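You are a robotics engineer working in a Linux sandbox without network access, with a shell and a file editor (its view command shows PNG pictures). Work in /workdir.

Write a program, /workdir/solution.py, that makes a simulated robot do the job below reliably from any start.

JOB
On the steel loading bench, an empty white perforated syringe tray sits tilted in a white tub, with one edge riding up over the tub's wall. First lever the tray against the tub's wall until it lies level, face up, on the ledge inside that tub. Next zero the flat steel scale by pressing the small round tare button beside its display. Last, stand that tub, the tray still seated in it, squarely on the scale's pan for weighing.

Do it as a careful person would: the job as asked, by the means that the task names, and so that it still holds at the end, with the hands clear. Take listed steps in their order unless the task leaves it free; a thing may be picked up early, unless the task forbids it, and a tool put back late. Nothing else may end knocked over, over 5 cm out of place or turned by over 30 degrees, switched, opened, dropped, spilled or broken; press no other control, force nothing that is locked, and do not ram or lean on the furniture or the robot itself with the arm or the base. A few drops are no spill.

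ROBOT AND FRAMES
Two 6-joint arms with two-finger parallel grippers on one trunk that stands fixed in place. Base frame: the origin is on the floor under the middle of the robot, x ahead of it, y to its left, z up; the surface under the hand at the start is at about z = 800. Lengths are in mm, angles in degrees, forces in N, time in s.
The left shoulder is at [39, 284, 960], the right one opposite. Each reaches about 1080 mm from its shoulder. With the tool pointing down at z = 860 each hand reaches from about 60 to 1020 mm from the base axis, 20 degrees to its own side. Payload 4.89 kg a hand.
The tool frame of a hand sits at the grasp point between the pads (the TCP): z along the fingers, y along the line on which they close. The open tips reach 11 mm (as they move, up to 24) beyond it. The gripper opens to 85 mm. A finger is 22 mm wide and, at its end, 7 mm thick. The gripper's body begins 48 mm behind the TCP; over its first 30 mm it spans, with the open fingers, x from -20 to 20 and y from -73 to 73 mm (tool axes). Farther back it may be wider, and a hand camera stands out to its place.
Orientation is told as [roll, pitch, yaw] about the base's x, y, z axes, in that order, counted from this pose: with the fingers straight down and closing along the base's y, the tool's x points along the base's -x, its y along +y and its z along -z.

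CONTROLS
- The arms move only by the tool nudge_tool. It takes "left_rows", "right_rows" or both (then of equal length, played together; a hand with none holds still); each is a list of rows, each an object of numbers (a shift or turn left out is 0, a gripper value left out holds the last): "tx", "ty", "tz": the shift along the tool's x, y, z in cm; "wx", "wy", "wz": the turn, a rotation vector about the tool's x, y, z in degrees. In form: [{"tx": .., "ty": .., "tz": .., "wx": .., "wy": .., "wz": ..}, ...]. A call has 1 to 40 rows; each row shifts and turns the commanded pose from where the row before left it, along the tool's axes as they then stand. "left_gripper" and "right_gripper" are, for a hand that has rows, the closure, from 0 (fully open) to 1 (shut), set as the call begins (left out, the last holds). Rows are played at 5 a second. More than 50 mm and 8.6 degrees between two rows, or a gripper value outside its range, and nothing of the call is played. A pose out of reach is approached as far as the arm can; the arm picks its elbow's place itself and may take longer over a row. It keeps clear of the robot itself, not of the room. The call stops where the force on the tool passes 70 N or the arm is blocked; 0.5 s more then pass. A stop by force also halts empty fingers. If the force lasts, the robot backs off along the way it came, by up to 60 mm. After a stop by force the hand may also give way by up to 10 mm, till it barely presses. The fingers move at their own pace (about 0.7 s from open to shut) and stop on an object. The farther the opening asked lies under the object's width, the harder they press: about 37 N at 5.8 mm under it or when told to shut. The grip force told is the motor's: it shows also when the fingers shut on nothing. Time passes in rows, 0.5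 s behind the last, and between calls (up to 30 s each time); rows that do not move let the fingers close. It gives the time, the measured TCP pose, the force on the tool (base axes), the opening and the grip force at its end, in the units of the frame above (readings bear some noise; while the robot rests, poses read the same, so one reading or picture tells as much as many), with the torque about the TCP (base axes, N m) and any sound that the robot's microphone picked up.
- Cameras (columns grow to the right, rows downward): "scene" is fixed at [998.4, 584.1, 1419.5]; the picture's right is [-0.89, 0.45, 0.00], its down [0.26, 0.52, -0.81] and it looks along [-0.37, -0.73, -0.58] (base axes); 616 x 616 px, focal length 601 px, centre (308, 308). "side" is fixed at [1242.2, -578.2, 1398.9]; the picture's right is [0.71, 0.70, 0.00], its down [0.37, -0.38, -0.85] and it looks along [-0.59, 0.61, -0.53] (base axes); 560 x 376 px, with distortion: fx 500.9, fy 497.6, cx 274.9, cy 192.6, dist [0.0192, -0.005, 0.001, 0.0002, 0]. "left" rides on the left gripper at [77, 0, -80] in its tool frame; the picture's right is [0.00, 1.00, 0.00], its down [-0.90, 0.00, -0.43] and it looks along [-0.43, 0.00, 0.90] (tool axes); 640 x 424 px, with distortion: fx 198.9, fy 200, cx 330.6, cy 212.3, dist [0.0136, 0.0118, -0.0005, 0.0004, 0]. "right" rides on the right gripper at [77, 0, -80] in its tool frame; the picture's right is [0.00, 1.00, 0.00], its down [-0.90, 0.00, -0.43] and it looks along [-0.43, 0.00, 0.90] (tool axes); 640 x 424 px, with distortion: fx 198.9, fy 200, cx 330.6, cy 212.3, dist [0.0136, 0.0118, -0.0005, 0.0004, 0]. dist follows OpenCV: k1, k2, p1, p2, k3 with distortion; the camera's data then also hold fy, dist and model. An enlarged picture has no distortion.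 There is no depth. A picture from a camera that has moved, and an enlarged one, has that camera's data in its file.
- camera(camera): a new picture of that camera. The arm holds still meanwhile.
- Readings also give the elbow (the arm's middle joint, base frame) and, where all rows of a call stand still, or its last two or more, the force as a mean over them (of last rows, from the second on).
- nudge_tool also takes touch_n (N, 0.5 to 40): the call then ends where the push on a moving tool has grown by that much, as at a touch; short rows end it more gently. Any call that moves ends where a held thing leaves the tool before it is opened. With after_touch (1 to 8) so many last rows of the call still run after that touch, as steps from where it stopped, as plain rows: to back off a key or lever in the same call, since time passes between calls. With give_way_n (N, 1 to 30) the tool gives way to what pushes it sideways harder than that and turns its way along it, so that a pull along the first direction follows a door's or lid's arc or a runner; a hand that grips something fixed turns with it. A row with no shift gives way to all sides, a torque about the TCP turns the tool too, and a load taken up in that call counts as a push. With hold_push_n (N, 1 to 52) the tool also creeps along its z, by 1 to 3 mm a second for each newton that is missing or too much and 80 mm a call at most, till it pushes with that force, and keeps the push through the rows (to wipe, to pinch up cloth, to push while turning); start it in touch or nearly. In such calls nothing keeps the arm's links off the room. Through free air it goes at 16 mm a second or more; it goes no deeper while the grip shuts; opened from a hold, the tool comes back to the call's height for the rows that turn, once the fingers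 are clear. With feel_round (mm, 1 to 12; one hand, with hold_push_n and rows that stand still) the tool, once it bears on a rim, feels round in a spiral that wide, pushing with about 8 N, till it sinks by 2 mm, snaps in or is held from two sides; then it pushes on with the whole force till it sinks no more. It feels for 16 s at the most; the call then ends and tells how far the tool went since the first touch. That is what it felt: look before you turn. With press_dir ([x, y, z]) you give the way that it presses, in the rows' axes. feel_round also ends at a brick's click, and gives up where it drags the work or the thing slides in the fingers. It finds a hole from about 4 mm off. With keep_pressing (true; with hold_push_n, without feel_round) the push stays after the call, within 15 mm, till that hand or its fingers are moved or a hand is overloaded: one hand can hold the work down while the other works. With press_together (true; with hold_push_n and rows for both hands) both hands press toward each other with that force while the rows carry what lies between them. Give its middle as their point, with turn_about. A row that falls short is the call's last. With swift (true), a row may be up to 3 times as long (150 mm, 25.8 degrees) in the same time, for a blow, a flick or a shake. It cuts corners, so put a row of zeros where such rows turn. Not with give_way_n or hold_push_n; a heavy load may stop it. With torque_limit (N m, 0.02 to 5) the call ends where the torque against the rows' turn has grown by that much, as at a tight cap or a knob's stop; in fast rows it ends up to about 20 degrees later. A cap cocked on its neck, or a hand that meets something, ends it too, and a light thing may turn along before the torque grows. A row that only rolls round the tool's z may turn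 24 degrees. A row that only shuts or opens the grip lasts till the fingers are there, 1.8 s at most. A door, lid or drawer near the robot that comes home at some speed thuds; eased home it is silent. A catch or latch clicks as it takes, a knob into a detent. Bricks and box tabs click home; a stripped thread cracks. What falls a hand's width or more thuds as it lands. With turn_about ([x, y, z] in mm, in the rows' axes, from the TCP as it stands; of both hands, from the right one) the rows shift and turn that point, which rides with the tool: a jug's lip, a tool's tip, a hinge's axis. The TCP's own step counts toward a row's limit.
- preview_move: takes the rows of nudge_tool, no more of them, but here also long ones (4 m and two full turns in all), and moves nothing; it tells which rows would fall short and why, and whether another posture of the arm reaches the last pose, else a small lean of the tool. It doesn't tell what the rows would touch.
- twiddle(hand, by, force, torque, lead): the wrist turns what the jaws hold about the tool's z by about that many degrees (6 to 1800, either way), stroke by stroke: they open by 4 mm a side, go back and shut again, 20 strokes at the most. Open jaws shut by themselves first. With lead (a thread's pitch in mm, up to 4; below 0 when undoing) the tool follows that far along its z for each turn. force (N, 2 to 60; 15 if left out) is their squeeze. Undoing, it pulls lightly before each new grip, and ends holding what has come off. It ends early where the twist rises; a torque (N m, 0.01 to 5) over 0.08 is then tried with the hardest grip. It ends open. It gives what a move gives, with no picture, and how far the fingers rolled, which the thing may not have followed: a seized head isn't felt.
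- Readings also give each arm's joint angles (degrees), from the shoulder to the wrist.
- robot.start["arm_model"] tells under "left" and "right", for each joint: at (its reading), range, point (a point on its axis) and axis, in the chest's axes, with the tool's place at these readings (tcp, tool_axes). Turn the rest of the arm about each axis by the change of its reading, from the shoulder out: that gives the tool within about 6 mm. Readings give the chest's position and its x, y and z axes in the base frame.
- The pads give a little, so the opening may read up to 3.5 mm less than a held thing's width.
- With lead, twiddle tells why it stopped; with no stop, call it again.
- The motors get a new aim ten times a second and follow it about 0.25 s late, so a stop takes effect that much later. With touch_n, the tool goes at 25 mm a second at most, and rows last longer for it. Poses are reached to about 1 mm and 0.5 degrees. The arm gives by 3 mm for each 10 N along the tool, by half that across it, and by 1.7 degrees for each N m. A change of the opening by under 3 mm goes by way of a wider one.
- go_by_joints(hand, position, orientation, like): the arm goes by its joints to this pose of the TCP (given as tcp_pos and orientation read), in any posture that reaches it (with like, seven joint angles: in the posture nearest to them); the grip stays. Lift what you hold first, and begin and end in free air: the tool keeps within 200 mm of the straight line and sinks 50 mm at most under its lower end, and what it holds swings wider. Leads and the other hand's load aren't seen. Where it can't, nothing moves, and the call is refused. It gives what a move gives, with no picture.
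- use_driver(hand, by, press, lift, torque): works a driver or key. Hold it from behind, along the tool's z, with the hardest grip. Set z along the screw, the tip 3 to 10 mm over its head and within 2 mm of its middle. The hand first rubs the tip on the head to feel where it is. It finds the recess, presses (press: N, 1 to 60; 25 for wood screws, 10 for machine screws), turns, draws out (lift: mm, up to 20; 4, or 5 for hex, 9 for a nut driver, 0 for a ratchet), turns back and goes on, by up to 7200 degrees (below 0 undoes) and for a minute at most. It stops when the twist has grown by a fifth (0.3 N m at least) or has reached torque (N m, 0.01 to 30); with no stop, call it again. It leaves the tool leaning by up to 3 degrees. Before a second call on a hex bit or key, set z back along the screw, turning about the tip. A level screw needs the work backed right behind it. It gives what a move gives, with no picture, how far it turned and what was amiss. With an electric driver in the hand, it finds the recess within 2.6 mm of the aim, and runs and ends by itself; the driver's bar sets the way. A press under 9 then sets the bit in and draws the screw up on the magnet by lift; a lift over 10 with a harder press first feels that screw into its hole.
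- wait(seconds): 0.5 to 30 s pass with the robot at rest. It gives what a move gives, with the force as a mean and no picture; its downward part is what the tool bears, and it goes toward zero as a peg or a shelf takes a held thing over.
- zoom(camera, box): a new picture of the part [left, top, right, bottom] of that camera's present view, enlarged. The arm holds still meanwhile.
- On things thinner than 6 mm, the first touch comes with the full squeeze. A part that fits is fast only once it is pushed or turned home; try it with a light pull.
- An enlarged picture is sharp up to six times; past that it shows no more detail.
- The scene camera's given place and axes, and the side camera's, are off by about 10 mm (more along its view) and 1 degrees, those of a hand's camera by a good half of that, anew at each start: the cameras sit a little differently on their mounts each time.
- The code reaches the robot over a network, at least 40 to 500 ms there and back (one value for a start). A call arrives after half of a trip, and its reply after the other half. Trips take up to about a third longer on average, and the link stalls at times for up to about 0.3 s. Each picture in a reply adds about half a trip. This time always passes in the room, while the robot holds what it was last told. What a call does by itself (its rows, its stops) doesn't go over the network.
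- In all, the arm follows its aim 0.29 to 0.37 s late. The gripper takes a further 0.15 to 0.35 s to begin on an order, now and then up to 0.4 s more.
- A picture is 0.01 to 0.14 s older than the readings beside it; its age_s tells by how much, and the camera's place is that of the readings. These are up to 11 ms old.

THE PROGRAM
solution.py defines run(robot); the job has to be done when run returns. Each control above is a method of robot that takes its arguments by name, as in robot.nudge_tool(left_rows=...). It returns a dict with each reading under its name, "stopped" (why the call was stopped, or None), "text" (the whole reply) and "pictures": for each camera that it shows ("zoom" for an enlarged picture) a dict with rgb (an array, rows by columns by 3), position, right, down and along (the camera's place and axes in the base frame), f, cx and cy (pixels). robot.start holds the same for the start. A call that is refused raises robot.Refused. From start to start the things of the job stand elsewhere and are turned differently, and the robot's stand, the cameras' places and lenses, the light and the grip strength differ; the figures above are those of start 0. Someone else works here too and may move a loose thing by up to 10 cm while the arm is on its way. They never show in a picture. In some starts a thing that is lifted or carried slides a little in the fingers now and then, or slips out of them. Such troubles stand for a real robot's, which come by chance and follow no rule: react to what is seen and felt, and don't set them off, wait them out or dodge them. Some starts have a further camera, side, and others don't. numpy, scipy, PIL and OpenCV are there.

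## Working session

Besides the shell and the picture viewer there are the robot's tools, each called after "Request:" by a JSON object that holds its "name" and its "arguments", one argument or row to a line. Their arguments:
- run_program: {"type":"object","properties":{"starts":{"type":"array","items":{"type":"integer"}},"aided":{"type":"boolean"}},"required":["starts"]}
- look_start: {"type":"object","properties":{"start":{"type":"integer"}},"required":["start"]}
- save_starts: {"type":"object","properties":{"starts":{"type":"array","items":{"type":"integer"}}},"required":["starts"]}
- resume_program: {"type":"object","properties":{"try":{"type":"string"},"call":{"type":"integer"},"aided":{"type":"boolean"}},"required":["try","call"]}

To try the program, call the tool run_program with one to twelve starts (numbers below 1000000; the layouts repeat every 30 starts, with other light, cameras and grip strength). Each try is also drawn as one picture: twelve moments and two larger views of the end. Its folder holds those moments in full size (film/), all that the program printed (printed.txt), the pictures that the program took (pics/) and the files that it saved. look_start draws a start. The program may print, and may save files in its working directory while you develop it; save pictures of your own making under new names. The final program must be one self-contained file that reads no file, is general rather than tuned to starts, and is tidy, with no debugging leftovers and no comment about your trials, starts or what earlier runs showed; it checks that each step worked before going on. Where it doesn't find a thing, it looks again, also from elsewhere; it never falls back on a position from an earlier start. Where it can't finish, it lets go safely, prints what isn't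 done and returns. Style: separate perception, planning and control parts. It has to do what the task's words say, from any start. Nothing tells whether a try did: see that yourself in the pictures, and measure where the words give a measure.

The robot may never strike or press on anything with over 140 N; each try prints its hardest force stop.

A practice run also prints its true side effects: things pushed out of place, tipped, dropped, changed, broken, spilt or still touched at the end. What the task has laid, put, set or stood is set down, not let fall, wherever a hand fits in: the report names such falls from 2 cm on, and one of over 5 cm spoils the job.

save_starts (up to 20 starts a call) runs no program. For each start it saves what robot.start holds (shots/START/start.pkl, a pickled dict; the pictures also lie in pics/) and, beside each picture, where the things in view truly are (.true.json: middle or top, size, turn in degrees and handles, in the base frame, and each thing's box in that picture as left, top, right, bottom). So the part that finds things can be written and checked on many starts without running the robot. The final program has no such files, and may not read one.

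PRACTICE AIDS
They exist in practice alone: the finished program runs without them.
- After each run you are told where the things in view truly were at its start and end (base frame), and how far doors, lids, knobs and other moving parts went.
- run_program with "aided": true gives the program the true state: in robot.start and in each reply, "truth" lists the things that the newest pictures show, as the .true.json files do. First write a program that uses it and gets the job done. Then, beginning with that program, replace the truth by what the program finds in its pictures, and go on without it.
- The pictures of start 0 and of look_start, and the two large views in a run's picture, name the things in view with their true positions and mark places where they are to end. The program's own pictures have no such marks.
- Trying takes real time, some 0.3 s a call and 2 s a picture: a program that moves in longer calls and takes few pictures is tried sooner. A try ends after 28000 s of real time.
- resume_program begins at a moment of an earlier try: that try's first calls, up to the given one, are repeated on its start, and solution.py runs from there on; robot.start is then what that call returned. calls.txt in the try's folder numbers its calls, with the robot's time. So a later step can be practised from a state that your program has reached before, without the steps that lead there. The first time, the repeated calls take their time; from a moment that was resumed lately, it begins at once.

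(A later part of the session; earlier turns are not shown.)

```bash
cd /workdir; cat > tools_common.py <<'E'
import pickle, json, glob, os, numpy as np, cv2
def load(s):
    d=pickle.load(open(f'shots/{s}/start.pkl','rb'))
    T={}
    for f in glob.glob(f'shots/{s}/pics/*.true.json'):
        for t in json.load(open(f))['things']: T.setdefault(t['name'],t)
    return d,T
E
python3 -c "
from tools_common import *
for s in range(20):
    d,T=load(s)
    print('==',s,list(d['pictures']),d['pictures']['scene']['position'],d['pictures']['scene']['rgb'].shape,d['pictures']['left']['rgb'].shape,d['pictures']['left']['f'],d['chest position'],d['left_tcp_pos'],d['right_tcp_pos'])
    for n,t in T.items():
        print('   ',n,{k:v for k,v in t.items() if k in('centre','top','size','yaw','tilt','foot_top_z')})
"
```

```text
== 0 ['scene', 'right', 'left', 'side'] [ 998.4  584.1 1419.5] (616, 616, 3) (424, 640, 3) 198.9 [-0.1, 0.0, 960.1] [518.4, 212.9, 1112.2] [505.2, -243.1, 1088.9]
    empty syringe tray {'centre': [691.0, -113.0, 900.0], 'size': [240.0, 212.0, 19.0], 'yaw': -116.0, 'tilt': 12, 'foot_top_z': [866.0, 933.0]}
    seat of tub A438 {'top': [653.0, -193.0, 866.0], 'size': [246.0, 218.0], 'yaw': -116.0}
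    tare button {'centre': [794.0, 38.0, 819.0]}
    empty syringe tub {'centre': [653.0, -193.0, 848.0], 'size': [270.0, 242.0, 97.0], 'yaw': -116.0, 'tilt': 0, 'foot_top_z': [800.0, 897.0]}
    kitchen scale pan {'top': [938.0, 116.0, 818.0], 'size': [216.0, 240.0], 'yaw': -90.0}
    sponge {'centre': [610.0, 146.0, 816.0]}
    magnifying glass {'centre': [615.0, 341.0, 809.0], 'size': [190.0, 83.0, 18.0], 'yaw': -85.0, 'tilt': 0, 'foot_top_z': [800.0, 818.0]}
    batch card {'centre': [730.0, 366.0, 800.0], 'size': [127.0, 76.0, 0.0], 'yaw': -86.0, 'tilt': 0, 'foot_top_z': [800.0, 800.0]}
== 1 ['scene', 'right', 'left', 'side'] [1050.8  279.5 1678.8] (616, 616, 3) (424, 640, 3) 198.9 [0.0, -0.1, 959.9] [548.8, 113.7, 1130.4] [476.6, -294.5, 1128.8]
    empty syringe tray {'centre': [509.0, -246.0, 900.0], 'size': [240.0, 212.0, 19.0], 'yaw': -2.0, 'tilt': 12, 'foot_top_z': [866.0, 933.0]}
    seat of tub A438 {'top': [598.0, -249.0, 866.0], 'size': [246.0, 218.0], 'yaw': -2.0}
    tare button {'centre': [752.0, 42.0, 819.0]}
    empty syringe tub {'centre': [598.0, -249.0, 848.0], 'size': [270.0, 242.0, 97.0], 'yaw': -2.0, 'tilt': 0, 'foot_top_z': [800.0, 897.0]}
    kitchen scale pan {'top': [896.0, 120.0, 818.0], 'size': [216.0, 240.0], 'yaw': -90.0}
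    sponge {'centre': [568.0, 150.0, 816.0]}
    magnifying glass {'centre': [573.0, 345.0, 809.0], 'size': [190.0, 83.0, 18.0], 'yaw': -85.0, 'tilt': 0, 'foot_top_z': [800.0, 818.0]}
    batch card {'centre': [688.0, 370.0, 800.0], 'size': [127.0, 76.0, 0.0], 'yaw': -86.0, 'tilt': 0, 'foot_top_z': [800.0, 800.0]}
== 2 ['scene', 'right', 'left', 'side'] [1168.9 -358.  1600.5] (616, 616, 3) (424, 640, 3) 198.9 [0.1, 0.2, 960.2] [549.6, 110.5, 1102.3] [587.7, -320.9, 1107.5]
    empty syringe tray {'centre': [462.0, -168.0, 900.0], 'size': [240.0, 212.0, 19.0], 'yaw': -32.0, 'tilt': 12, 'foot_top_z': [866.0, 933.0]}
    seat of tub A438 {'top': [537.0, -215.0, 866.0], 'size': [246.0, 218.0], 'yaw': -32.0}
    tare button {'centre': [718.0, 92.0, 819.0]}
    empty syringe tub {'centre': [537.0, -215.0, 848.0], 'size': [270.0, 242.0, 97.0], 'yaw': -32.0, 'tilt': 0, 'foot_top_z': [800.0, 897.0]}
    kitchen scale pan {'top': [862.0, 170.0, 818.0], 'size': [216.0, 240.0], 'yaw': -90.0}
    sponge {'centre': [534.0, 200.0, 816.0]}
    magnifying glass {'centre': [539.0, 395.0, 809.0], 'size': [190.0, 83.0, 18.0], 'yaw': -85.0, 'tilt': 0, 'foot_top_z': [800.0, 818.0]}
    bench scale {'centre': [844.0, 170.0, 809.0], 'size': [240.0, 320.0, 18.0], 'yaw': -90.0, 'tilt': 0, 'foot_top_z': [800.0, 818.0]}
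    marker cap {'centre': [822.0, -137.0, 808.0], 'size': [16.0, 16.0, 40.0], 'yaw': 8.0, 'tilt': 90, 'foot_top_z': [800.0, 816.0]}
    sound sample syringe {'centre': [611.0, -632.0, 809.0], 'size': [12.0, 11.0, 66.0], 'yaw': -87.0, 'tilt': 92, 'foot_top_z': [802.0, 815.0]}
    tip cap {'centre': [577.0, -634.0, 808.0], 'size': [7.0, 7.0, 17.0], 'yaw': -87.0, 'tilt': 91, 'foot_top_z': [804.0, 812.0]}
    felt marker {'centre': [815.0, -84.0, 808.0], 'size': [16.0, 16.0, 123.0], 'yaw': 8.0, 'tilt': 90, 'foot_top_z': [800.0, 816.0]}
    batch card {'centre': [654.0, 420.0, 800.0], 'size': [127.0, 76.0, 0.0], 'yaw': -86.0, 'tilt': 0, 'foot_top_z': [800.0, 800.0]}
    reject pot lid {'centre': [940.0, -120.0, 916.0], 'size': [116.0, 116.0, 10.0], 'yaw': -90.0, 'tilt': 0, 'foot_top_z': [911.0, 921.0]}
== 3 ['scene', 'right', 'left', 'side'] [1260.2  165.  1677.3] (616, 616, 3) (424, 640, 3) 198.9 [-0.0, 0.2, 959.9] [524.1, 198.6, 1122.6] [547.2, -305.1, 1136.2]
    empty syringe tray {'centre': [608.0, -177.0, 900.0], 'size': [240.0, 212.0, 19.0], 'yaw': -144.0, 'tilt': 12, 'foot_top_z': [866.0, 933.0]}
    seat of tub A438 {'top': [536.0, -229.0, 866.0], 'size': [246.0, 218.0], 'yaw': -144.0}
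    tare button {'centre': [829.0, 142.0, 819.0]}
    empty syringe tub {'centre': [536.0, -229.0, 848.0], 'size': [270.0, 242.0, 97.0], 'yaw': -144.0, 'tilt': 0, 'foot_top_z': [800.0, 897.0]}
    kitchen scale pan {'top': [973.0, 220.0, 818.0], 'size': [216.0, 240.0], 'yaw': -90.0}
    sponge {'centre': [645.0, 250.0, 816.0]}
    magnifying glass {'centre': [650.0, 445.0, 809.0], 'size': [190.0, 83.0, 18.0], 'yaw': -85.0, 'tilt': 0, 'foot_top_z': [800.0, 818.0]}
    tip cap {'centre': [677.0, -584.0, 808.0], 'size': [7.0, 7.0, 17.0], 'yaw': -87.0, 'tilt': 91, 'foot_top_z': [804.0, 812.0]}
== 4 ['scene', 'right', 'left', 'side'] [1133.5 -410.9 1639.7] (616, 616, 3) (424, 640, 3) 198.9 [-0.1, 0.0, 960.0] [604.7, 215.6, 1126.6] [489.0, -273.9, 1146.5]
    empty syringe tray {'centre': [562.0, -132.0, 900.0], 'size': [240.0, 212.0, 19.0], 'yaw': -30.0, 'tilt': 12, 'foot_top_z': [866.0, 933.0]}
    seat of tub A438 {'top': [639.0, -176.0, 866.0], 'size': [246.0, 218.0], 'yaw': -30.0}
    tare button {'centre': [793.0, 92.0, 819.0]}
    empty syringe tub {'centre': [639.0, -176.0, 848.0], 'size': [270.0, 242.0, 97.0], 'yaw': -30.0, 'tilt': 0, 'foot_top_z': [800.0, 897.0]}
    kitchen scale pan {'top': [937.0, 170.0, 818.0], 'size': [216.0, 240.0], 'yaw': -90.0}
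    sponge {'centre': [609.0, 200.0, 816.0]}
    magnifying glass {'centre': [614.0, 395.0, 809.0], 'size': [190.0, 83.0, 18.0], 'yaw': -85.0, 'tilt': 0, 'foot_top_z': [800.0, 818.0]}
    batch card {'centre': [729.0, 420.0, 800.0], 'size': [127.0, 76.0, 0.0], 'yaw': -86.0, 'tilt': 0, 'foot_top_z': [800.0, 800.0]}
    bench scale {'centre': [919.0, 170.0, 809.0], 'size': [240.0, 320.0, 18.0], 'yaw': -90.0, 'tilt': 0, 'foot_top_z': [800.0, 818.0]}
    ink pad {'centre': [884.0, 390.0, 808.0], 'size': [110.0, 144.0, 16.0], 'yaw': -90.0, 'tilt': 0, 'foot_top_z': [800.0, 816.0]}
== 5 ['scene', 'right', 'left', 'side'] [1171.9  298.1 1599.9] (616, 616, 3) (424, 640, 3) 198.9 [0.1, 0.1, 959.9] [468.8, 71.9, 1149.0] [567.0, -297.6, 1088.1]
    empty syringe tray {'centre': [491.0, -235.0, 900.0], 'size': [240.0, 212.0, 19.0], 'yaw': 54.0, 'tilt': 12, 'foot_top_z': [866.0, 933.0]}
    seat of tub A438 {'top': [544.0, -163.0, 866.0], 'size': [246.0, 218.0], 'yaw': 54.0}
    tare button {'centre': [794.0, -8.0, 819.0]}
    empty syringe tub {'centre': [544.0, -163.0, 848.0], 'size': [270.0, 242.0, 97.0], 'yaw': 54.0, 'tilt': 0, 'foot_top_z': [800.0, 897.0]}
    kitchen scale pan {'top': [938.0, 70.0, 818.0], 'size': [216.0, 240.0], 'yaw': -90.0}
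    sponge {'centre': [610.0, 100.0, 816.0]}
    magnifying glass {'centre': [615.0, 295.0, 809.0], 'size': [190.0, 83.0, 18.0], 'yaw': -85.0, 'tilt': 0, 'foot_top_z': [800.0, 818.0]}
    marker cap {'centre': [872.0, -187.0, 808.0], 'size': [16.0, 16.0, 40.0], 'yaw': 8.0, 'tilt': 90, 'foot_top_z': [800.0, 816.0]}
    felt marker {'centre': [865.0, -134.0, 808.0], 'size': [16.0, 16.0, 123.0], 'yaw': 8.0, 'tilt': 90, 'foot_top_z': [800.0, 816.0]}
== 6 ['scene', 'right', 'left', 'side'] [1357.4  202.8 1495.6] (616, 616, 3) (424, 640, 3) 198.9 [0.1, 0.1, 959.9] [473.3, 29.2, 1147.8] [531.7, -333.6, 1137.2]
    empty syringe tray {'centre': [609.0, -350.0, 900.0], 'size': [240.0, 212.0, 19.0], 'yaw': 3.0, 'tilt': 12, 'foot_top_z': [866.0, 933.0]}
    seat of tub A438 {'top': [698.0, -346.0, 866.0], 'size': [246.0, 218.0], 'yaw': 3.0}
    tare button {'centre': [844.0, -8.0, 819.0]}
    empty syringe tub {'centre': [698.0, -346.0, 848.0], 'size': [270.0, 242.0, 97.0], 'yaw': 3.0, 'tilt': 0, 'foot_top_z': [800.0, 897.0]}
    kitchen scale pan {'top': [988.0, 70.0, 818.0], 'size': [216.0, 240.0], 'yaw': -90.0}
    sponge {'centre': [660.0, 100.0, 816.0]}
== 7 ['scene', 'right', 'left', 'side'] [1216.3 -331.1 1632.4] (616, 616, 3) (424, 640, 3) 198.9 [-0.0, 0.0, 960.0] [549.9, 108.8, 1139.0] [538.0, -461.9, 1102.0]
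    empty syringe tray {'centre': [497.0, -225.0, 900.0], 'size': [240.0, 212.0, 19.0], 'yaw': -91.0, 'tilt': 12, 'foot_top_z': [866.0, 933.0]}
    seat of tub A438 {'top': [495.0, -314.0, 866.0], 'size': [246.0, 218.0], 'yaw': -91.0}
    tare button {'centre': [755.0, 42.0, 819.0]}
    empty syringe tub {'centre': [495.0, -314.0, 848.0], 'size': [270.0, 242.0, 97.0], 'yaw': -91.0, 'tilt': 0, 'foot_top_z': [800.0, 897.0]}
    kitchen scale pan {'top': [899.0, 120.0, 818.0], 'size': [216.0, 240.0], 'yaw': -90.0}
    sponge {'centre': [571.0, 150.0, 816.0]}
    tip cap {'centre': [627.0, -683.0, 808.0], 'size': [7.0, 7.0, 17.0], 'yaw': -87.0, 'tilt': 91, 'foot_top_z': [804.0, 812.0]}
    sound sample syringe {'centre': [661.0, -682.0, 809.0], 'size': [12.0, 11.0, 66.0], 'yaw': -87.0, 'tilt': 92, 'foot_top_z': [802.0, 815.0]}
    magnifying glass {'centre': [576.0, 345.0, 809.0], 'size': [190.0, 83.0, 18.0], 'yaw': -85.0, 'tilt': 0, 'foot_top_z': [800.0, 818.0]}
    steel sample dish {'centre': [660.0, -730.0, 811.0], 'size': [170.0, 120.0, 22.0], 'yaw': -90.0, 'tilt': 0, 'foot_top_z': [800.0, 822.0]}
    cracked sample syringe {'centre': [661.0, -777.0, 809.0], 'size': [12.0, 11.0, 66.0], 'yaw': -94.0, 'tilt': 92, 'foot_top_z': [802.0, 815.0]}
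== 8 ['scene', 'right', 'left', 'side'] [ 985.3  336.9 1681.6] (616, 616, 3) (424, 640, 3) 198.9 [-0.1, 0.1, 960.1] [556.0, 70.0, 1075.0] [596.3, -495.4, 1123.4]
    empty syringe tray {'centre': [425.0, -396.0, 900.0], 'size': [240.0, 212.0, 19.0], 'yaw': 88.0, 'tilt': 12, 'foot_top_z': [866.0, 933.0]}
    seat of tub A438 {'top': [428.0, -307.0, 866.0], 'size': [246.0, 218.0], 'yaw': 88.0}
    tare button {'centre': [749.0, 42.0, 819.0]}
    empty syringe tub {'centre': [428.0, -307.0, 848.0], 'size': [270.0, 242.0, 97.0], 'yaw': 88.0, 'tilt': 0, 'foot_top_z': [800.0, 897.0]}
    kitchen scale pan {'top': [893.0, 120.0, 818.0], 'size': [216.0, 240.0], 'yaw': -90.0}
    sponge {'centre': [565.0, 150.0, 816.0]}
    magnifying glass {'centre': [570.0, 345.0, 809.0], 'size': [190.0, 83.0, 18.0], 'yaw': -85.0, 'tilt': 0, 'foot_top_z': [800.0, 818.0]}
    tip cap {'centre': [627.0, -684.0, 808.0], 'size': [7.0, 7.0, 17.0], 'yaw': -87.0, 'tilt': 91, 'foot_top_z': [804.0, 812.0]}
    sound sample syringe {'centre': [661.0, -682.0, 809.0], 'size': [12.0, 11.0, 66.0], 'yaw': -87.0, 'tilt': 92, 'foot_top_z': [802.0, 815.0]}
    steel sample dish {'centre': [660.0, -730.0, 811.0], 'size': [170.0, 120.0, 22.0], 'yaw': -90.0, 'tilt': 0, 'foot_top_z': [800.0, 822.0]}
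    bench scale {'centre': [875.0, 120.0, 809.0], 'size': [240.0, 320.0, 18.0], 'yaw': -90.0, 'tilt': 0, 'foot_top_z': [800.0, 818.0]}
== 9 ['scene', 'right', 'left', 'side'] [1486.  -484.1 1723.4] (616, 616, 3) (424, 640, 3) 198.9 [-0.0, 0.1, 960.0] [628.9, 236.1, 1101.7] [578.7, -297.9, 1153.9]
    empty syringe tray {'centre': [604.0, -144.0, 900.0], 'size': [240.0, 212.0, 19.0], 'yaw': 159.0, 'tilt': 12, 'foot_top_z': [866.0, 933.0]}
    seat of tub A438 {'top': [521.0, -113.0, 866.0], 'size': [246.0, 218.0], 'yaw': 159.0}
    tare button {'centre': [747.0, 92.0, 819.0]}
    empty syringe tub {'centre': [521.0, -113.0, 848.0], 'size': [270.0, 242.0, 97.0], 'yaw': 159.0, 'tilt': 0, 'foot_top_z': [800.0, 897.0]}
    kitchen scale pan {'top': [891.0, 170.0, 818.0], 'size': [216.0, 240.0], 'yaw': -90.0}
    sponge {'centre': [563.0, 200.0, 816.0]}
    magnifying glass {'centre': [568.0, 395.0, 809.0], 'size': [190.0, 83.0, 18.0], 'yaw': -85.0, 'tilt': 0, 'foot_top_z': [800.0, 818.0]}
    batch card {'centre': [683.0, 420.0, 800.0], 'size': [127.0, 76.0, 0.0], 'yaw': -86.0, 'tilt': 0, 'foot_top_z': [800.0, 800.0]}
    ink pad {'centre': [838.0, 390.0, 808.0], 'size': [110.0, 144.0, 16.0], 'yaw': -90.0, 'tilt': 0, 'foot_top_z': [800.0, 816.0]}
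    bench scale {'centre': [873.0, 170.0, 809.0], 'size': [240.0, 320.0, 18.0], 'yaw': -90.0, 'tilt': 0, 'foot_top_z': [800.0, 818.0]}
    spray bottle trigger {'centre': [971.0, 405.0, 1025.0]}
    spray bottle {'centre': [983.0, 370.0, 935.0], 'size': [111.0, 58.0, 270.0], 'yaw': -70.0, 'tilt': 0, 'foot_top_z': [800.0, 1070.0]}
    rubber stamp {'centre': [823.0, 520.0, 839.0], 'size': [62.0, 32.0, 78.0], 'yaw': -90.0, 'tilt': 0, 'foot_top_z': [800.0, 878.0]}
== 10 ['scene', 'right', 'left', 'side'] [1138.9  308.  1618.5] (616, 616, 3) (424, 640, 3) 198.9 [-0.0, 0.0, 959.9] [665.3, 264.9, 1074.5] [528.1, -187.5, 1087.0]
    empty syringe tray {'centre': [368.0, -134.0, 900.0], 'size': [240.0, 212.0, 19.0], 'yaw': 1.0, 'tilt': 12, 'foot_top_z': [866.0, 933.0]}
    seat of tub A438 {'top': [457.0, -132.0, 866.0], 'size': [246.0, 218.0], 'yaw': 1.0}
    tare button {'centre': [693.0, 142.0, 819.0]}
    empty syringe tub {'centre': [457.0, -132.0, 848.0], 'size': [270.0, 242.0, 97.0], 'yaw': 1.0, 'tilt': 0, 'foot_top_z': [800.0, 897.0]}
    kitchen scale pan {'top': [837.0, 220.0, 818.0], 'size': [216.0, 240.0], 'yaw': -90.0}
    sponge {'centre': [509.0, 250.0, 816.0]}
    bench scale {'centre': [819.0, 220.0, 809.0], 'size': [240.0, 320.0, 18.0], 'yaw': -90.0, 'tilt': 0, 'foot_top_z': [800.0, 818.0]}
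    ink pad {'centre': [784.0, 440.0, 808.0], 'size': [110.0, 144.0, 16.0], 'yaw': -90.0, 'tilt': 0, 'foot_top_z': [800.0, 816.0]}
    magnifying glass {'centre': [514.0, 445.0, 809.0], 'size': [190.0, 83.0, 18.0], 'yaw': -85.0, 'tilt': 0, 'foot_top_z': [800.0, 818.0]}
    batch card {'centre': [629.0, 470.0, 800.0], 'size': [127.0, 76.0, 0.0], 'yaw': -86.0, 'tilt': 0, 'foot_top_z': [800.0, 800.0]}
    spray bottle {'centre': [929.0, 420.0, 935.0], 'size': [111.0, 58.0, 270.0], 'yaw': -70.0, 'tilt': 0, 'foot_top_z': [800.0, 1070.0]}
    rubber stamp {'centre': [769.0, 570.0, 839.0], 'size': [62.0, 32.0, 78.0], 'yaw': -90.0, 'tilt': 0, 'foot_top_z': [800.0, 878.0]}
    marker cap {'centre': [822.0, -87.0, 808.0], 'size': [16.0, 16.0, 40.0], 'yaw': 8.0, 'tilt': 90, 'foot_top_z': [800.0, 816.0]}
    felt marker {'centre': [815.0, -34.0, 808.0], 'size': [16.0, 16.0, 123.0], 'yaw': 8.0, 'tilt': 90, 'foot_top_z': [800.0, 816.0]}
    cap {'centre': [899.0, 600.0, 929.0], 'size': [47.0, 47.0, 26.0], 'yaw': -90.0, 'tilt': 0, 'foot_top_z': [916.0, 942.0]}
== 11 ['scene', 'right', 'left', 'side'] [1091.7  561.9 1624.8] (616, 616, 3) (424, 640, 3) 198.9 [-0.1, -0.2, 959.9] [511.4, 230.0, 1162.6] [531.2, -179.6, 1137.7]
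    empty syringe tray {'centre': [487.0, -57.0, 900.0], 'size': [240.0, 212.0, 19.0], 'yaw': -1.0, 'tilt': 12, 'foot_top_z': [866.0, 933.0]}
    seat of tub A438 {'top': [576.0, -59.0, 866.0], 'size': [246.0, 218.0], 'yaw': -1.0}
    tare button {'centre': [844.0, 86.0, 819.0]}
    empty syringe tub {'centre': [576.0, -59.0, 848.0], 'size': [270.0, 242.0, 97.0], 'yaw': -1.0, 'tilt': 0, 'foot_top_z': [800.0, 897.0]}
    kitchen scale pan {'top': [988.0, 164.0, 818.0], 'size': [216.0, 240.0], 'yaw': -90.0}
    sponge {'centre': [660.0, 194.0, 816.0]}
    magnifying glass {'centre': [665.0, 389.0, 809.0], 'size': [190.0, 83.0, 18.0], 'yaw': -85.0, 'tilt': 0, 'foot_top_z': [800.0, 818.0]}
== 12 ['scene', 'right', 'left', 'side'] [1240.9  263.3 1657.2] (616, 616, 3) (424, 640, 3) 198.9 [0.1, -0.1, 960.1] [514.9, 221.4, 1099.0] [502.5, -248.1, 1127.8]
    empty syringe tray {'centre': [500.0, -230.0, 900.0], 'size': [240.0, 212.0, 19.0], 'yaw': 58.0, 'tilt': 12, 'foot_top_z': [866.0, 933.0]}
    seat of tub A438 {'top': [547.0, -154.0, 866.0], 'size': [246.0, 218.0], 'yaw': 58.0}
    tare button {'centre': [844.0, 92.0, 819.0]}
    empty syringe tub {'centre': [547.0, -154.0, 848.0], 'size': [270.0, 242.0, 97.0], 'yaw': 58.0, 'tilt': 0, 'foot_top_z': [800.0, 897.0]}
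    kitchen scale pan {'top': [988.0, 170.0, 818.0], 'size': [216.0, 240.0], 'yaw': -90.0}
    sponge {'centre': [660.0, 200.0, 816.0]}
    magnifying glass {'centre': [665.0, 395.0, 809.0], 'size': [190.0, 83.0, 18.0], 'yaw': -85.0, 'tilt': 0, 'foot_top_z': [800.0, 818.0]}
    batch card {'centre': [780.0, 420.0, 800.0], 'size': [127.0, 76.0, 0.0], 'yaw': -86.0, 'tilt': 0, 'foot_top_z': [800.0, 800.0]}
== 13 ['scene', 'right', 'left', 'side'] [1177.7  437.9 1552.7] (616, 616, 3) (424, 640, 3) 198.9 [-0.0, -0.1, 960.2] [537.3, 160.0, 1181.4] [546.4, -267.1, 1134.6]
    empty syringe tray {'centre': [593.0, -223.0, 900.0], 'size': [240.0, 212.0, 19.0], 'yaw': 173.0, 'tilt': 12, 'foot_top_z': [866.0, 933.0]}
    seat of tub A438 {'top': [505.0, -213.0, 866.0], 'size': [246.0, 218.0], 'yaw': 173.0}
    tare button {'centre': [770.0, 142.0, 819.0]}
    empty syringe tub {'centre': [505.0, -213.0, 848.0], 'size': [270.0, 242.0, 97.0], 'yaw': 173.0, 'tilt': 0, 'foot_top_z': [800.0, 897.0]}
    kitchen scale pan {'top': [914.0, 220.0, 818.0], 'size': [216.0, 240.0], 'yaw': -90.0}
    sponge {'centre': [586.0, 250.0, 816.0]}
== 14 ['scene', 'right', 'left', 'side'] [ 913.  -725.7 1504.7] (616, 616, 3) (424, 640, 3) 198.9 [-0.1, 0.1, 960.0] [544.3, 133.8, 1100.1] [565.8, -295.4, 1170.9]
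    empty syringe tray {'centre': [614.0, -183.0, 900.0], 'size': [240.0, 212.0, 19.0], 'yaw': -66.0, 'tilt': 12, 'foot_top_z': [866.0, 933.0]}
    seat of tub A438 {'top': [651.0, -264.0, 866.0], 'size': [246.0, 218.0], 'yaw': -66.0}
    tare button {'centre': [746.0, 92.0, 819.0]}
    empty syringe tub {'centre': [651.0, -264.0, 848.0], 'size': [270.0, 242.0, 97.0], 'yaw': -66.0, 'tilt': 0, 'foot_top_z': [800.0, 897.0]}
    kitchen scale pan {'top': [890.0, 170.0, 818.0], 'size': [216.0, 240.0], 'yaw': -90.0}
    sponge {'centre': [562.0, 200.0, 816.0]}
    magnifying glass {'centre': [567.0, 395.0, 809.0], 'size': [190.0, 83.0, 18.0], 'yaw': -85.0, 'tilt': 0, 'foot_top_z': [800.0, 818.0]}
    batch card {'centre': [682.0, 420.0, 800.0], 'size': [127.0, 76.0, 0.0], 'yaw': -86.0, 'tilt': 0, 'foot_top_z': [800.0, 800.0]}
    bench scale {'centre': [872.0, 170.0, 809.0], 'size': [240.0, 320.0, 18.0], 'yaw': -90.0, 'tilt': 0, 'foot_top_z': [800.0, 818.0]}
== 15 ['scene', 'right', 'left', 'side'] [1612.2 -177.8 2330.9] (616, 616, 3) (424, 640, 3) 198.9 [0.0, -0.1, 959.9] [614.0, 182.6, 1112.4] [632.3, -403.6, 1143.0]
    empty syringe tray {'centre': [575.0, -253.0, 900.0], 'size': [240.0, 212.0, 19.0], 'yaw': 150.0, 'tilt': 12, 'foot_top_z': [866.0, 933.0]}
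    seat of tub A438 {'top': [498.0, -209.0, 866.0], 'size': [246.0, 218.0], 'yaw': 150.0}
    tare button {'centre': [794.0, 0.0, 819.0]}
    empty syringe tub {'centre': [498.0, -209.0, 848.0], 'size': [270.0, 242.0, 97.0], 'yaw': 150.0, 'tilt': 0, 'foot_top_z': [800.0, 897.0]}
    kitchen scale pan {'top': [938.0, 78.0, 818.0], 'size': [216.0, 240.0], 'yaw': -90.0}
    sponge {'centre': [610.0, 108.0, 816.0]}
    magnifying glass {'centre': [615.0, 303.0, 809.0], 'size': [190.0, 83.0, 18.0], 'yaw': -85.0, 'tilt': 0, 'foot_top_z': [800.0, 818.0]}
    batch card {'centre': [730.0, 328.0, 800.0], 'size': [127.0, 76.0, 0.0], 'yaw': -86.0, 'tilt': 0, 'foot_top_z': [800.0, 800.0]}
    ink pad {'centre': [885.0, 298.0, 808.0], 'size': [110.0, 144.0, 16.0], 'yaw': -90.0, 'tilt': 0, 'foot_top_z': [800.0, 816.0]}
    spray bottle trigger {'centre': [1018.0, 312.0, 1025.0]}
    sound sample syringe {'centre': [661.0, -682.0, 809.0], 'size': [12.0, 11.0, 66.0], 'yaw': -87.0, 'tilt': 92, 'foot_top_z': [802.0, 815.0]}
    tip cap {'centre': [627.0, -684.0, 808.0], 'size': [7.0, 7.0, 17.0], 'yaw': -87.0, 'tilt': 91, 'foot_top_z': [804.0, 812.0]}
    bench scale {'centre': [920.0, 78.0, 809.0], 'size': [240.0, 320.0, 18.0], 'yaw': -90.0, 'tilt': 0, 'foot_top_z': [800.0, 818.0]}
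== 16 ['scene', 'right', 'left', 'side'] [1177.5 -332.5 1605.1] (616, 616, 3) (424, 640, 3) 198.9 [-0.0, -0.0, 960.2] [509.3, 234.3, 1099.8] [530.1, -181.7, 1120.8]
    empty syringe tray {'centre': [580.0, -32.0, 900.0], 'size': [240.0, 212.0, 19.0], 'yaw': -131.0, 'tilt': 12, 'foot_top_z': [866.0, 933.0]}
    seat of tub A438 {'top': [522.0, -99.0, 866.0], 'size': [246.0, 218.0], 'yaw': -131.0}
    tare button {'centre': [768.0, 92.0, 819.0]}
    empty syringe tub {'centre': [522.0, -99.0, 848.0], 'size': [270.0, 242.0, 97.0], 'yaw': -131.0, 'tilt': 0, 'foot_top_z': [800.0, 897.0]}
    kitchen scale pan {'top': [912.0, 170.0, 818.0], 'size': [216.0, 240.0], 'yaw': -90.0}
    sponge {'centre': [584.0, 200.0, 816.0]}
    magnifying glass {'centre': [589.0, 395.0, 809.0], 'size': [190.0, 83.0, 18.0], 'yaw': -85.0, 'tilt': 0, 'foot_top_z': [800.0, 818.0]}
    batch card {'centre': [704.0, 420.0, 800.0], 'size': [127.0, 76.0, 0.0], 'yaw': -86.0, 'tilt': 0, 'foot_top_z': [800.0, 800.0]}
    marker cap {'centre': [822.0, -137.0, 808.0], 'size': [16.0, 16.0, 40.0], 'yaw': 8.0, 'tilt': 90, 'foot_top_z': [800.0, 816.0]}
    felt marker {'centre': [815.0, -84.0, 808.0], 'size': [16.0, 16.0, 123.0], 'yaw': 8.0, 'tilt': 90, 'foot_top_z': [800.0, 816.0]}
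== 17 ['scene', 'right', 'left', 'side'] [ 973.7  607.7 1478.3] (616, 616, 3) (424, 640, 3) 198.9 [0.0, 0.1, 960.0] [462.4, 105.6, 1167.6] [526.7, -337.7, 1087.5]
    empty syringe tray {'centre': [418.0, -254.0, 900.0], 'size': [240.0, 212.0, 19.0], 'yaw': -22.0, 'tilt': 12, 'foot_top_z': [866.0, 933.0]}
    seat of tub A438 {'top': [501.0, -287.0, 866.0], 'size': [246.0, 218.0], 'yaw': -22.0}
    tare button {'centre': [794.0, 43.0, 819.0]}
    empty syringe tub {'centre': [501.0, -287.0, 848.0], 'size': [270.0, 242.0, 97.0], 'yaw': -22.0, 'tilt': 0, 'foot_top_z': [800.0, 897.0]}
    kitchen scale pan {'top': [938.0, 121.0, 818.0], 'size': [216.0, 240.0], 'yaw': -90.0}
    sponge {'centre': [610.0, 151.0, 816.0]}
    tip cap {'centre': [627.0, -633.0, 808.0], 'size': [7.0, 7.0, 17.0], 'yaw': -87.0, 'tilt': 91, 'foot_top_z': [804.0, 812.0]}
    sound sample syringe {'centre': [661.0, -632.0, 809.0], 'size': [12.0, 11.0, 66.0], 'yaw': -87.0, 'tilt': 92, 'foot_top_z': [802.0, 815.0]}
    magnifying glass {'centre': [615.0, 346.0, 809.0], 'size': [190.0, 83.0, 18.0], 'yaw': -85.0, 'tilt': 0, 'foot_top_z': [800.0, 818.0]}
== 18 ['scene', 'right', 'left', 'side'] [1032.   446.9 1555.5] (616, 616, 3) (424, 640, 3) 198.9 [-0.1, 0.0, 960.0] [532.6, 175.2, 1129.9] [526.7, -394.6, 1168.4]
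    empty syringe tray {'centre': [446.0, -243.0, 900.0], 'size': [240.0, 212.0, 19.0], 'yaw': 5.0, 'tilt': 12, 'foot_top_z': [866.0, 933.0]}
    seat of tub A438 {'top': [535.0, -236.0, 866.0], 'size': [246.0, 218.0], 'yaw': 5.0}
    tare button {'centre': [692.0, 92.0, 819.0]}
    empty syringe tub {'centre': [535.0, -236.0, 848.0], 'size': [270.0, 242.0, 97.0], 'yaw': 5.0, 'tilt': 0, 'foot_top_z': [800.0, 897.0]}
    kitchen scale pan {'top': [836.0, 170.0, 818.0], 'size': [216.0, 240.0], 'yaw': -90.0}
    sponge {'centre': [508.0, 200.0, 816.0]}
    magnifying glass {'centre': [513.0, 395.0, 809.0], 'size': [190.0, 83.0, 18.0], 'yaw': -85.0, 'tilt': 0, 'foot_top_z': [800.0, 818.0]}
    batch card {'centre': [628.0, 420.0, 800.0], 'size': [127.0, 76.0, 0.0], 'yaw': -86.0, 'tilt': 0, 'foot_top_z': [800.0, 800.0]}
    bench scale {'centre': [818.0, 170.0, 809.0], 'size': [240.0, 320.0, 18.0], 'yaw': -90.0, 'tilt': 0, 'foot_top_z': [800.0, 818.0]}
    tip cap {'centre': [577.0, -634.0, 808.0], 'size': [7.0, 7.0, 17.0], 'yaw': -87.0, 'tilt': 91, 'foot_top_z': [804.0, 812.0]}
    sound sample syringe {'centre': [611.0, -632.0, 809.0], 'size': [12.0, 11.0, 66.0], 'yaw': -87.0, 'tilt': 92, 'foot_top_z': [802.0, 815.0]}
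== 19 ['scene', 'right', 'left', 'side'] [1239.  -245.6 1653.2] (616, 616, 3) (424, 640, 3) 198.9 [-0.1, -0.0, 959.9] [552.2, 95.7, 1112.5] [520.8, -285.9, 1169.3]
    empty syringe tray {'centre': [596.0, -180.0, 900.0], 'size': [240.0, 212.0, 19.0], 'yaw': -66.0, 'tilt': 12, 'foot_top_z': [866.0, 933.0]}
    seat of tub A438 {'top': [632.0, -261.0, 866.0], 'size': [246.0, 218.0], 'yaw': -66.0}
    tare button {'centre': [794.0, 47.0, 819.0]}
    empty syringe tub {'centre': [632.0, -261.0, 848.0], 'size': [270.0, 242.0, 97.0], 'yaw': -66.0, 'tilt': 0, 'foot_top_z': [800.0, 897.0]}
    kitchen scale pan {'top': [938.0, 125.0, 818.0], 'size': [216.0, 240.0], 'yaw': -90.0}
    sponge {'centre': [610.0, 155.0, 816.0]}
    magnifying glass {'centre': [615.0, 350.0, 809.0], 'size': [190.0, 83.0, 18.0], 'yaw': -85.0, 'tilt': 0, 'foot_top_z': [800.0, 818.0]}
```

```bash
cd /workdir; mkdir -p tmp; python3 -c "
from tools_common import *
ims=[]
for s in range(30):
    d,T=load(s)
    t=T['empty syringe tub'];p=T['kitchen scale pan']
    tr=T['empty syringe tray']
    print(s,t['centre'][:2],t['yaw'],np.round(np.hypot(*(np.array(tr['centre'])-t['centre'])[:2]),1),tr['yaw'],p['top'],p['yaw'],len(d['pictures']), d['pictures']['scene']['f'])
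    im=d['pictures']['scene']['rgb'][:,:,::-1].copy()
    im=cv2.resize(im,(400,400),interpolation=cv2.INTER_AREA)
    cv2.putText(im,str(s),(5,25),0,0.8,(0,255,255),2)
    ims.append(im)
cv2.imwrite('tmp/a.png',np.vstack([np.hstack(ims[i*5:i*5+5]) for i in range(3)]))
cv2.imwrite('tmp/b.png',np.vstack([np.hstack(ims[i*5:i*5+5]) for i in range(3,6)]))
"
```

```text
0 [653.0, -193.0] -116.0 88.6 -116.0 [938.0, 116.0, 818.0] -90.0 4 600.7
1 [598.0, -249.0] -2.0 89.1 -2.0 [896.0, 120.0, 818.0] -90.0 4 606.8
2 [537.0, -215.0] -32.0 88.5 -32.0 [862.0, 170.0, 818.0] -90.0 4 634.0
3 [536.0, -229.0] -144.0 88.8 -144.0 [973.0, 220.0, 818.0] -90.0 4 519.9
4 [639.0, -176.0] -30.0 88.7 -30.0 [937.0, 170.0, 818.0] -90.0 4 585.4
5 [544.0, -163.0] 54.0 89.4 54.0 [938.0, 70.0, 818.0] -90.0 4 607.5
6 [698.0, -346.0] 3.0 89.1 3.0 [988.0, 70.0, 818.0] -90.0 4 609.9
7 [495.0, -314.0] -91.0 89.0 -91.0 [899.0, 120.0, 818.0] -90.0 4 544.9
8 [428.0, -307.0] 88.0 89.1 88.0 [893.0, 120.0, 818.0] -90.0 4 581.1
9 [521.0, -113.0] 159.0 88.6 159.0 [891.0, 170.0, 818.0] -90.0 4 846.2
10 [457.0, -132.0] 1.0 89.0 1.0 [837.0, 220.0, 818.0] -90.0 4 561.5
11 [576.0, -59.0] -1.0 89.0 -1.0 [988.0, 164.0, 818.0] -90.0 4 692.7
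12 [547.0, -154.0] 58.0 89.4 58.0 [988.0, 170.0, 818.0] -90.0 4 539.3
13 [505.0, -213.0] 173.0 88.6 173.0 [914.0, 220.0, 818.0] -90.0 4 588.5
14 [651.0, -264.0] -66.0 89.1 -66.0 [890.0, 170.0, 818.0] -90.0 4 631.3
15 [498.0, -209.0] 150.0 88.7 150.0 [938.0, 78.0, 818.0] -90.0 4 846.2
16 [522.0, -99.0] -131.0 88.6 -131.0 [912.0, 170.0, 818.0] -90.0 4 714.3
17 [501.0, -287.0] -22.0 89.3 -22.0 [938.0, 121.0, 818.0] -90.0 4 646.4
18 [535.0, -236.0] 5.0 89.3 5.0 [836.0, 170.0, 818.0] -90.0 4 625.3
19 [632.0, -261.0] -66.0 88.6 -66.0 [938.0, 125.0, 818.0] -90.0 4 643.5
20 [555.0, -65.0] 97.0 88.6 97.0 [888.0, 118.0, 818.0] -90.0 4 693.8
21 [475.0, -300.0] -112.0 88.8 -112.0 [954.0, 120.0, 818.0] -90.0 4 571.2
22 [510.0, -220.0] 105.0 89.3 105.0 [843.0, 170.0, 818.0] -90.0 4 609.2
23 [595.0, -291.0] -147.0 88.8 -147.0 [909.0, 170.0, 818.0] -90.0 4 587.6
24 [498.0, -277.0] 115.0 88.6 115.0 [888.0, 128.0, 818.0] -90.0 4 621.2
25 [714.0, -133.0] 88.0 89.1 87.0 [949.0, 170.0, 818.0] -90.0 4 594.9
26 [572.0, -197.0] -29.0 88.6 -29.0 [938.0, 137.0, 818.0] -90.0 4 609.0
27 [475.0, -141.0] 52.0 89.0 52.0 [868.0, 170.0, 818.0] -90.0 4 846.2
28 [496.0, -252.0] -55.0 88.5 -55.0 [923.0, 170.0, 818.0] -90.0 4 530.3
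29 [506.0, -209.0] 75.0 89.0 75.0 [888.0, 83.0, 818.0] -90.0 4 554.6
```

View /workdir/tmp/a.png

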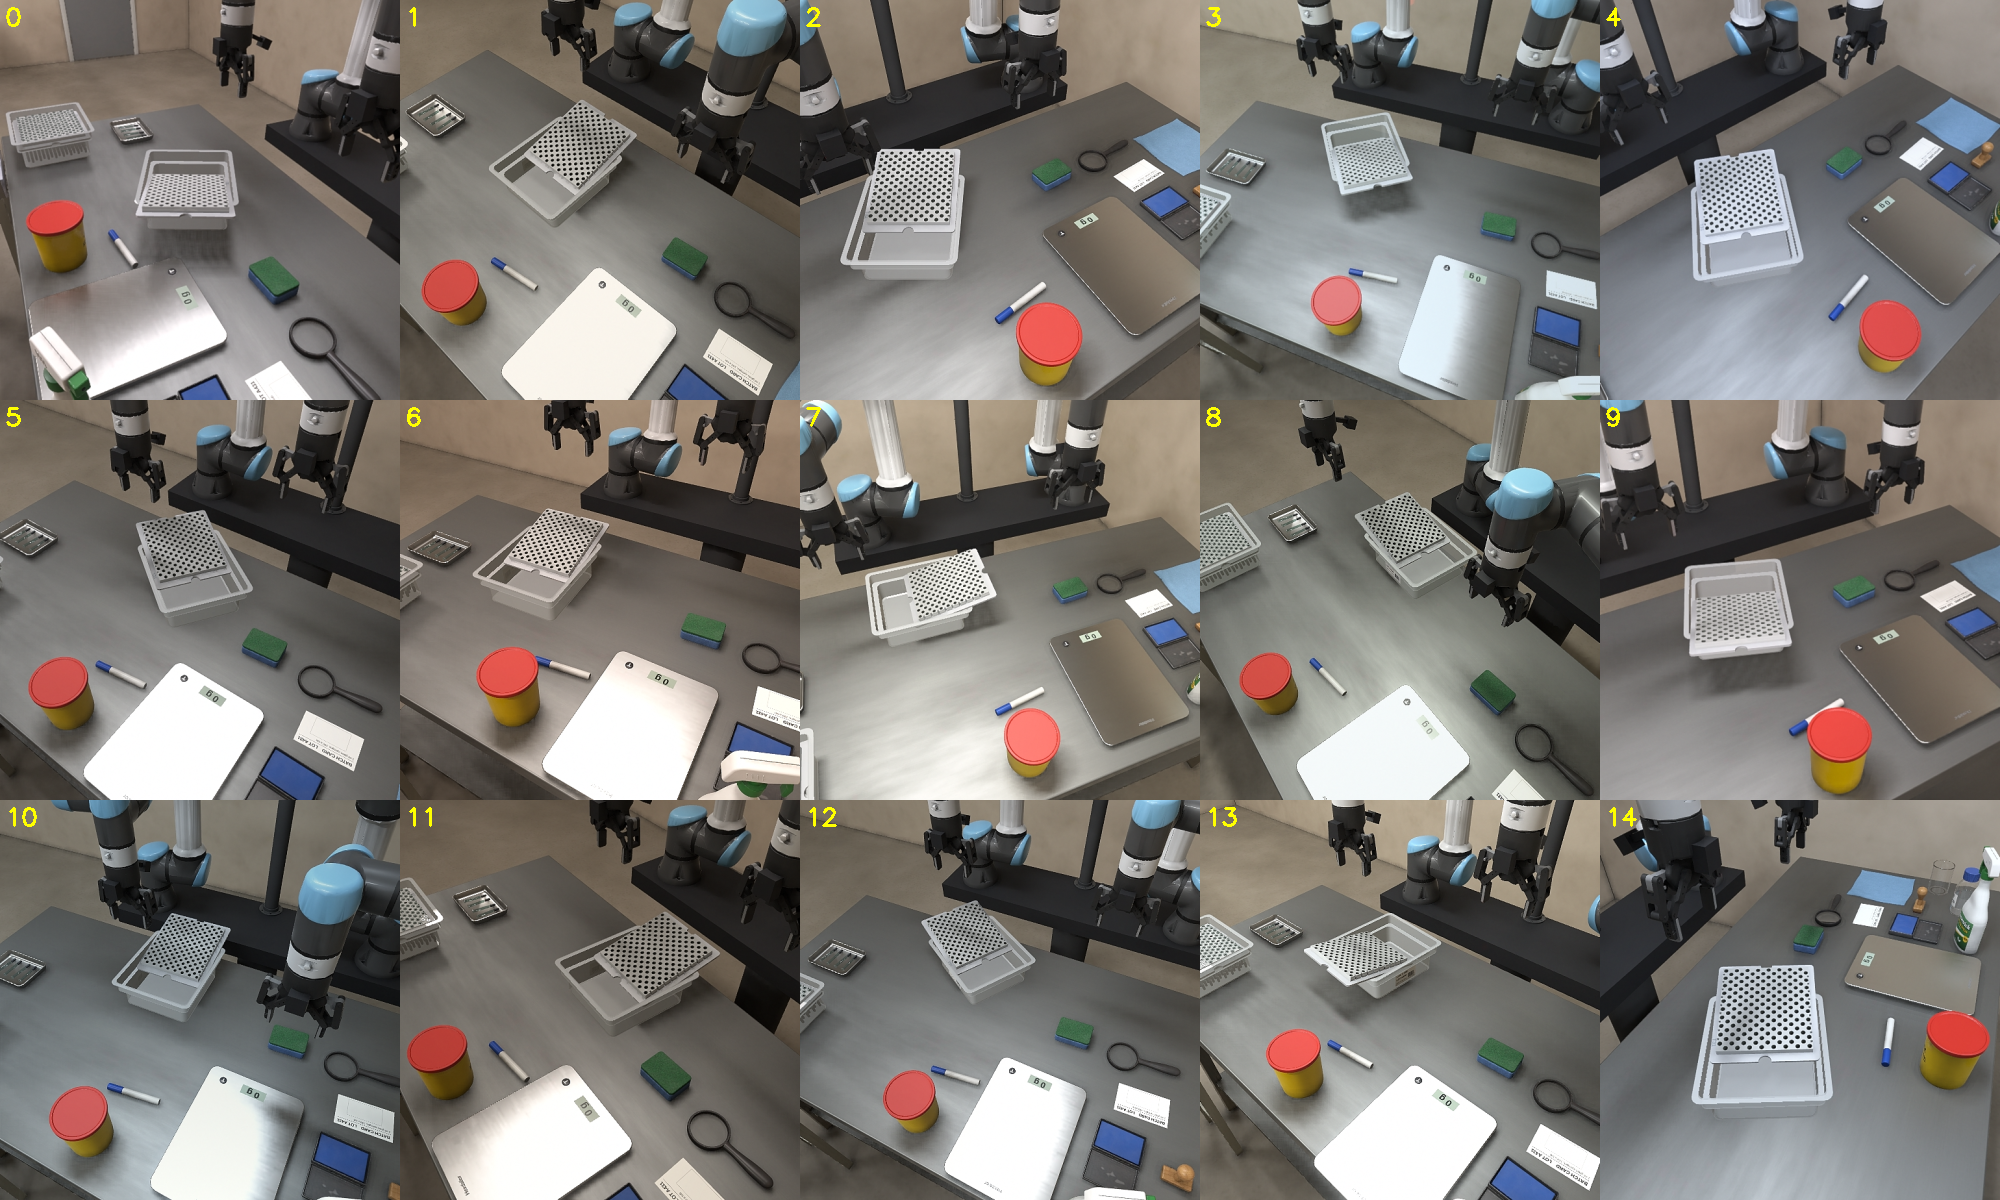

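View /workdir/tmp/b.png

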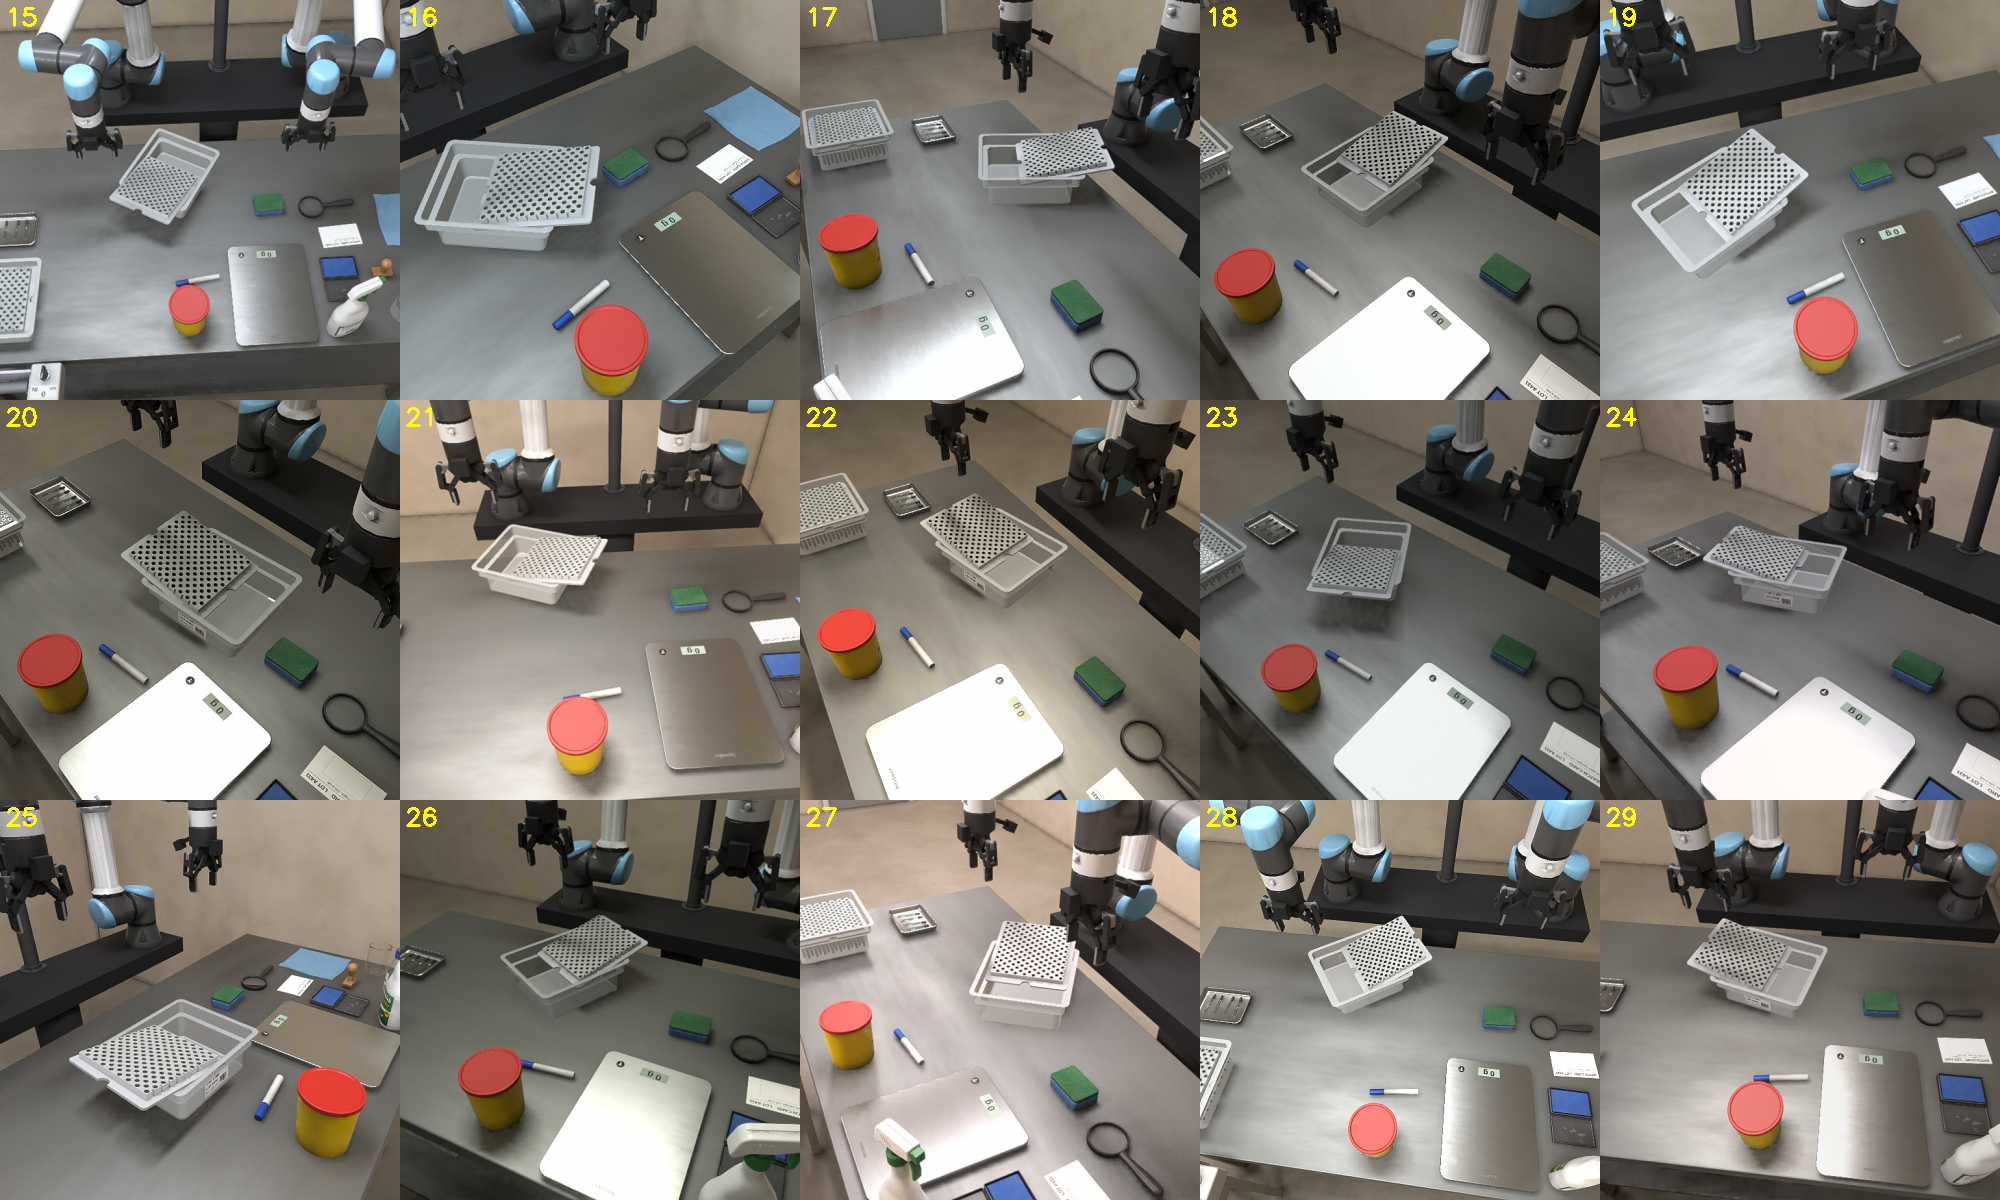

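```bash
cd /workdir; cat > solution.py <<'E'
import numpy as np, pickle
def run(robot):
    s=robot.start
    print(s['truth'].__class__)
    print(s['truth'])
    out=[]
    for cam in ('scene','side'):
        p=s['pictures'][cam]
        def pr(X):
            d=np.array(X)-p['position']
            return p['cx']+p['f']*(d@p['right'])/(d@p['along']),p['cy']+p['f']*(d@p['down'])/(d@p['along'])
        T=s['truth']
        if isinstance(T,dict): T=T.get('things',T)
        T={t['name']:t for t in T}
        c=(np.array(T['empty syringe tray']['centre'])+T['empty syringe tub']['centre'])/2
        u,v=pr(c)
        r=robot.zoom(camera=cam,box=[int(u-130),int(v-110),int(u+130),int(v+110)])
        out.append(r)
        for dx in (-60,60):
            r=robot.zoom(camera=cam,box=[int(u+dx-70),int(v-70),int(u+dx+70),int(v+70)])
            out.append(r)
        u,v=pr(T['tare button']['centre'])
        r=robot.zoom(camera=cam,box=[int(u-50),int(v-50),int(u+50),int(v+50)])
        out.append(r)
        print(r['text'], {k:(v if k!='rgb' else v.shape) for k,v in r['pictures']['zoom'].items()})
    pickle.dump(out,open('out.pkl','wb'))
E
```

```text
(no output)
```

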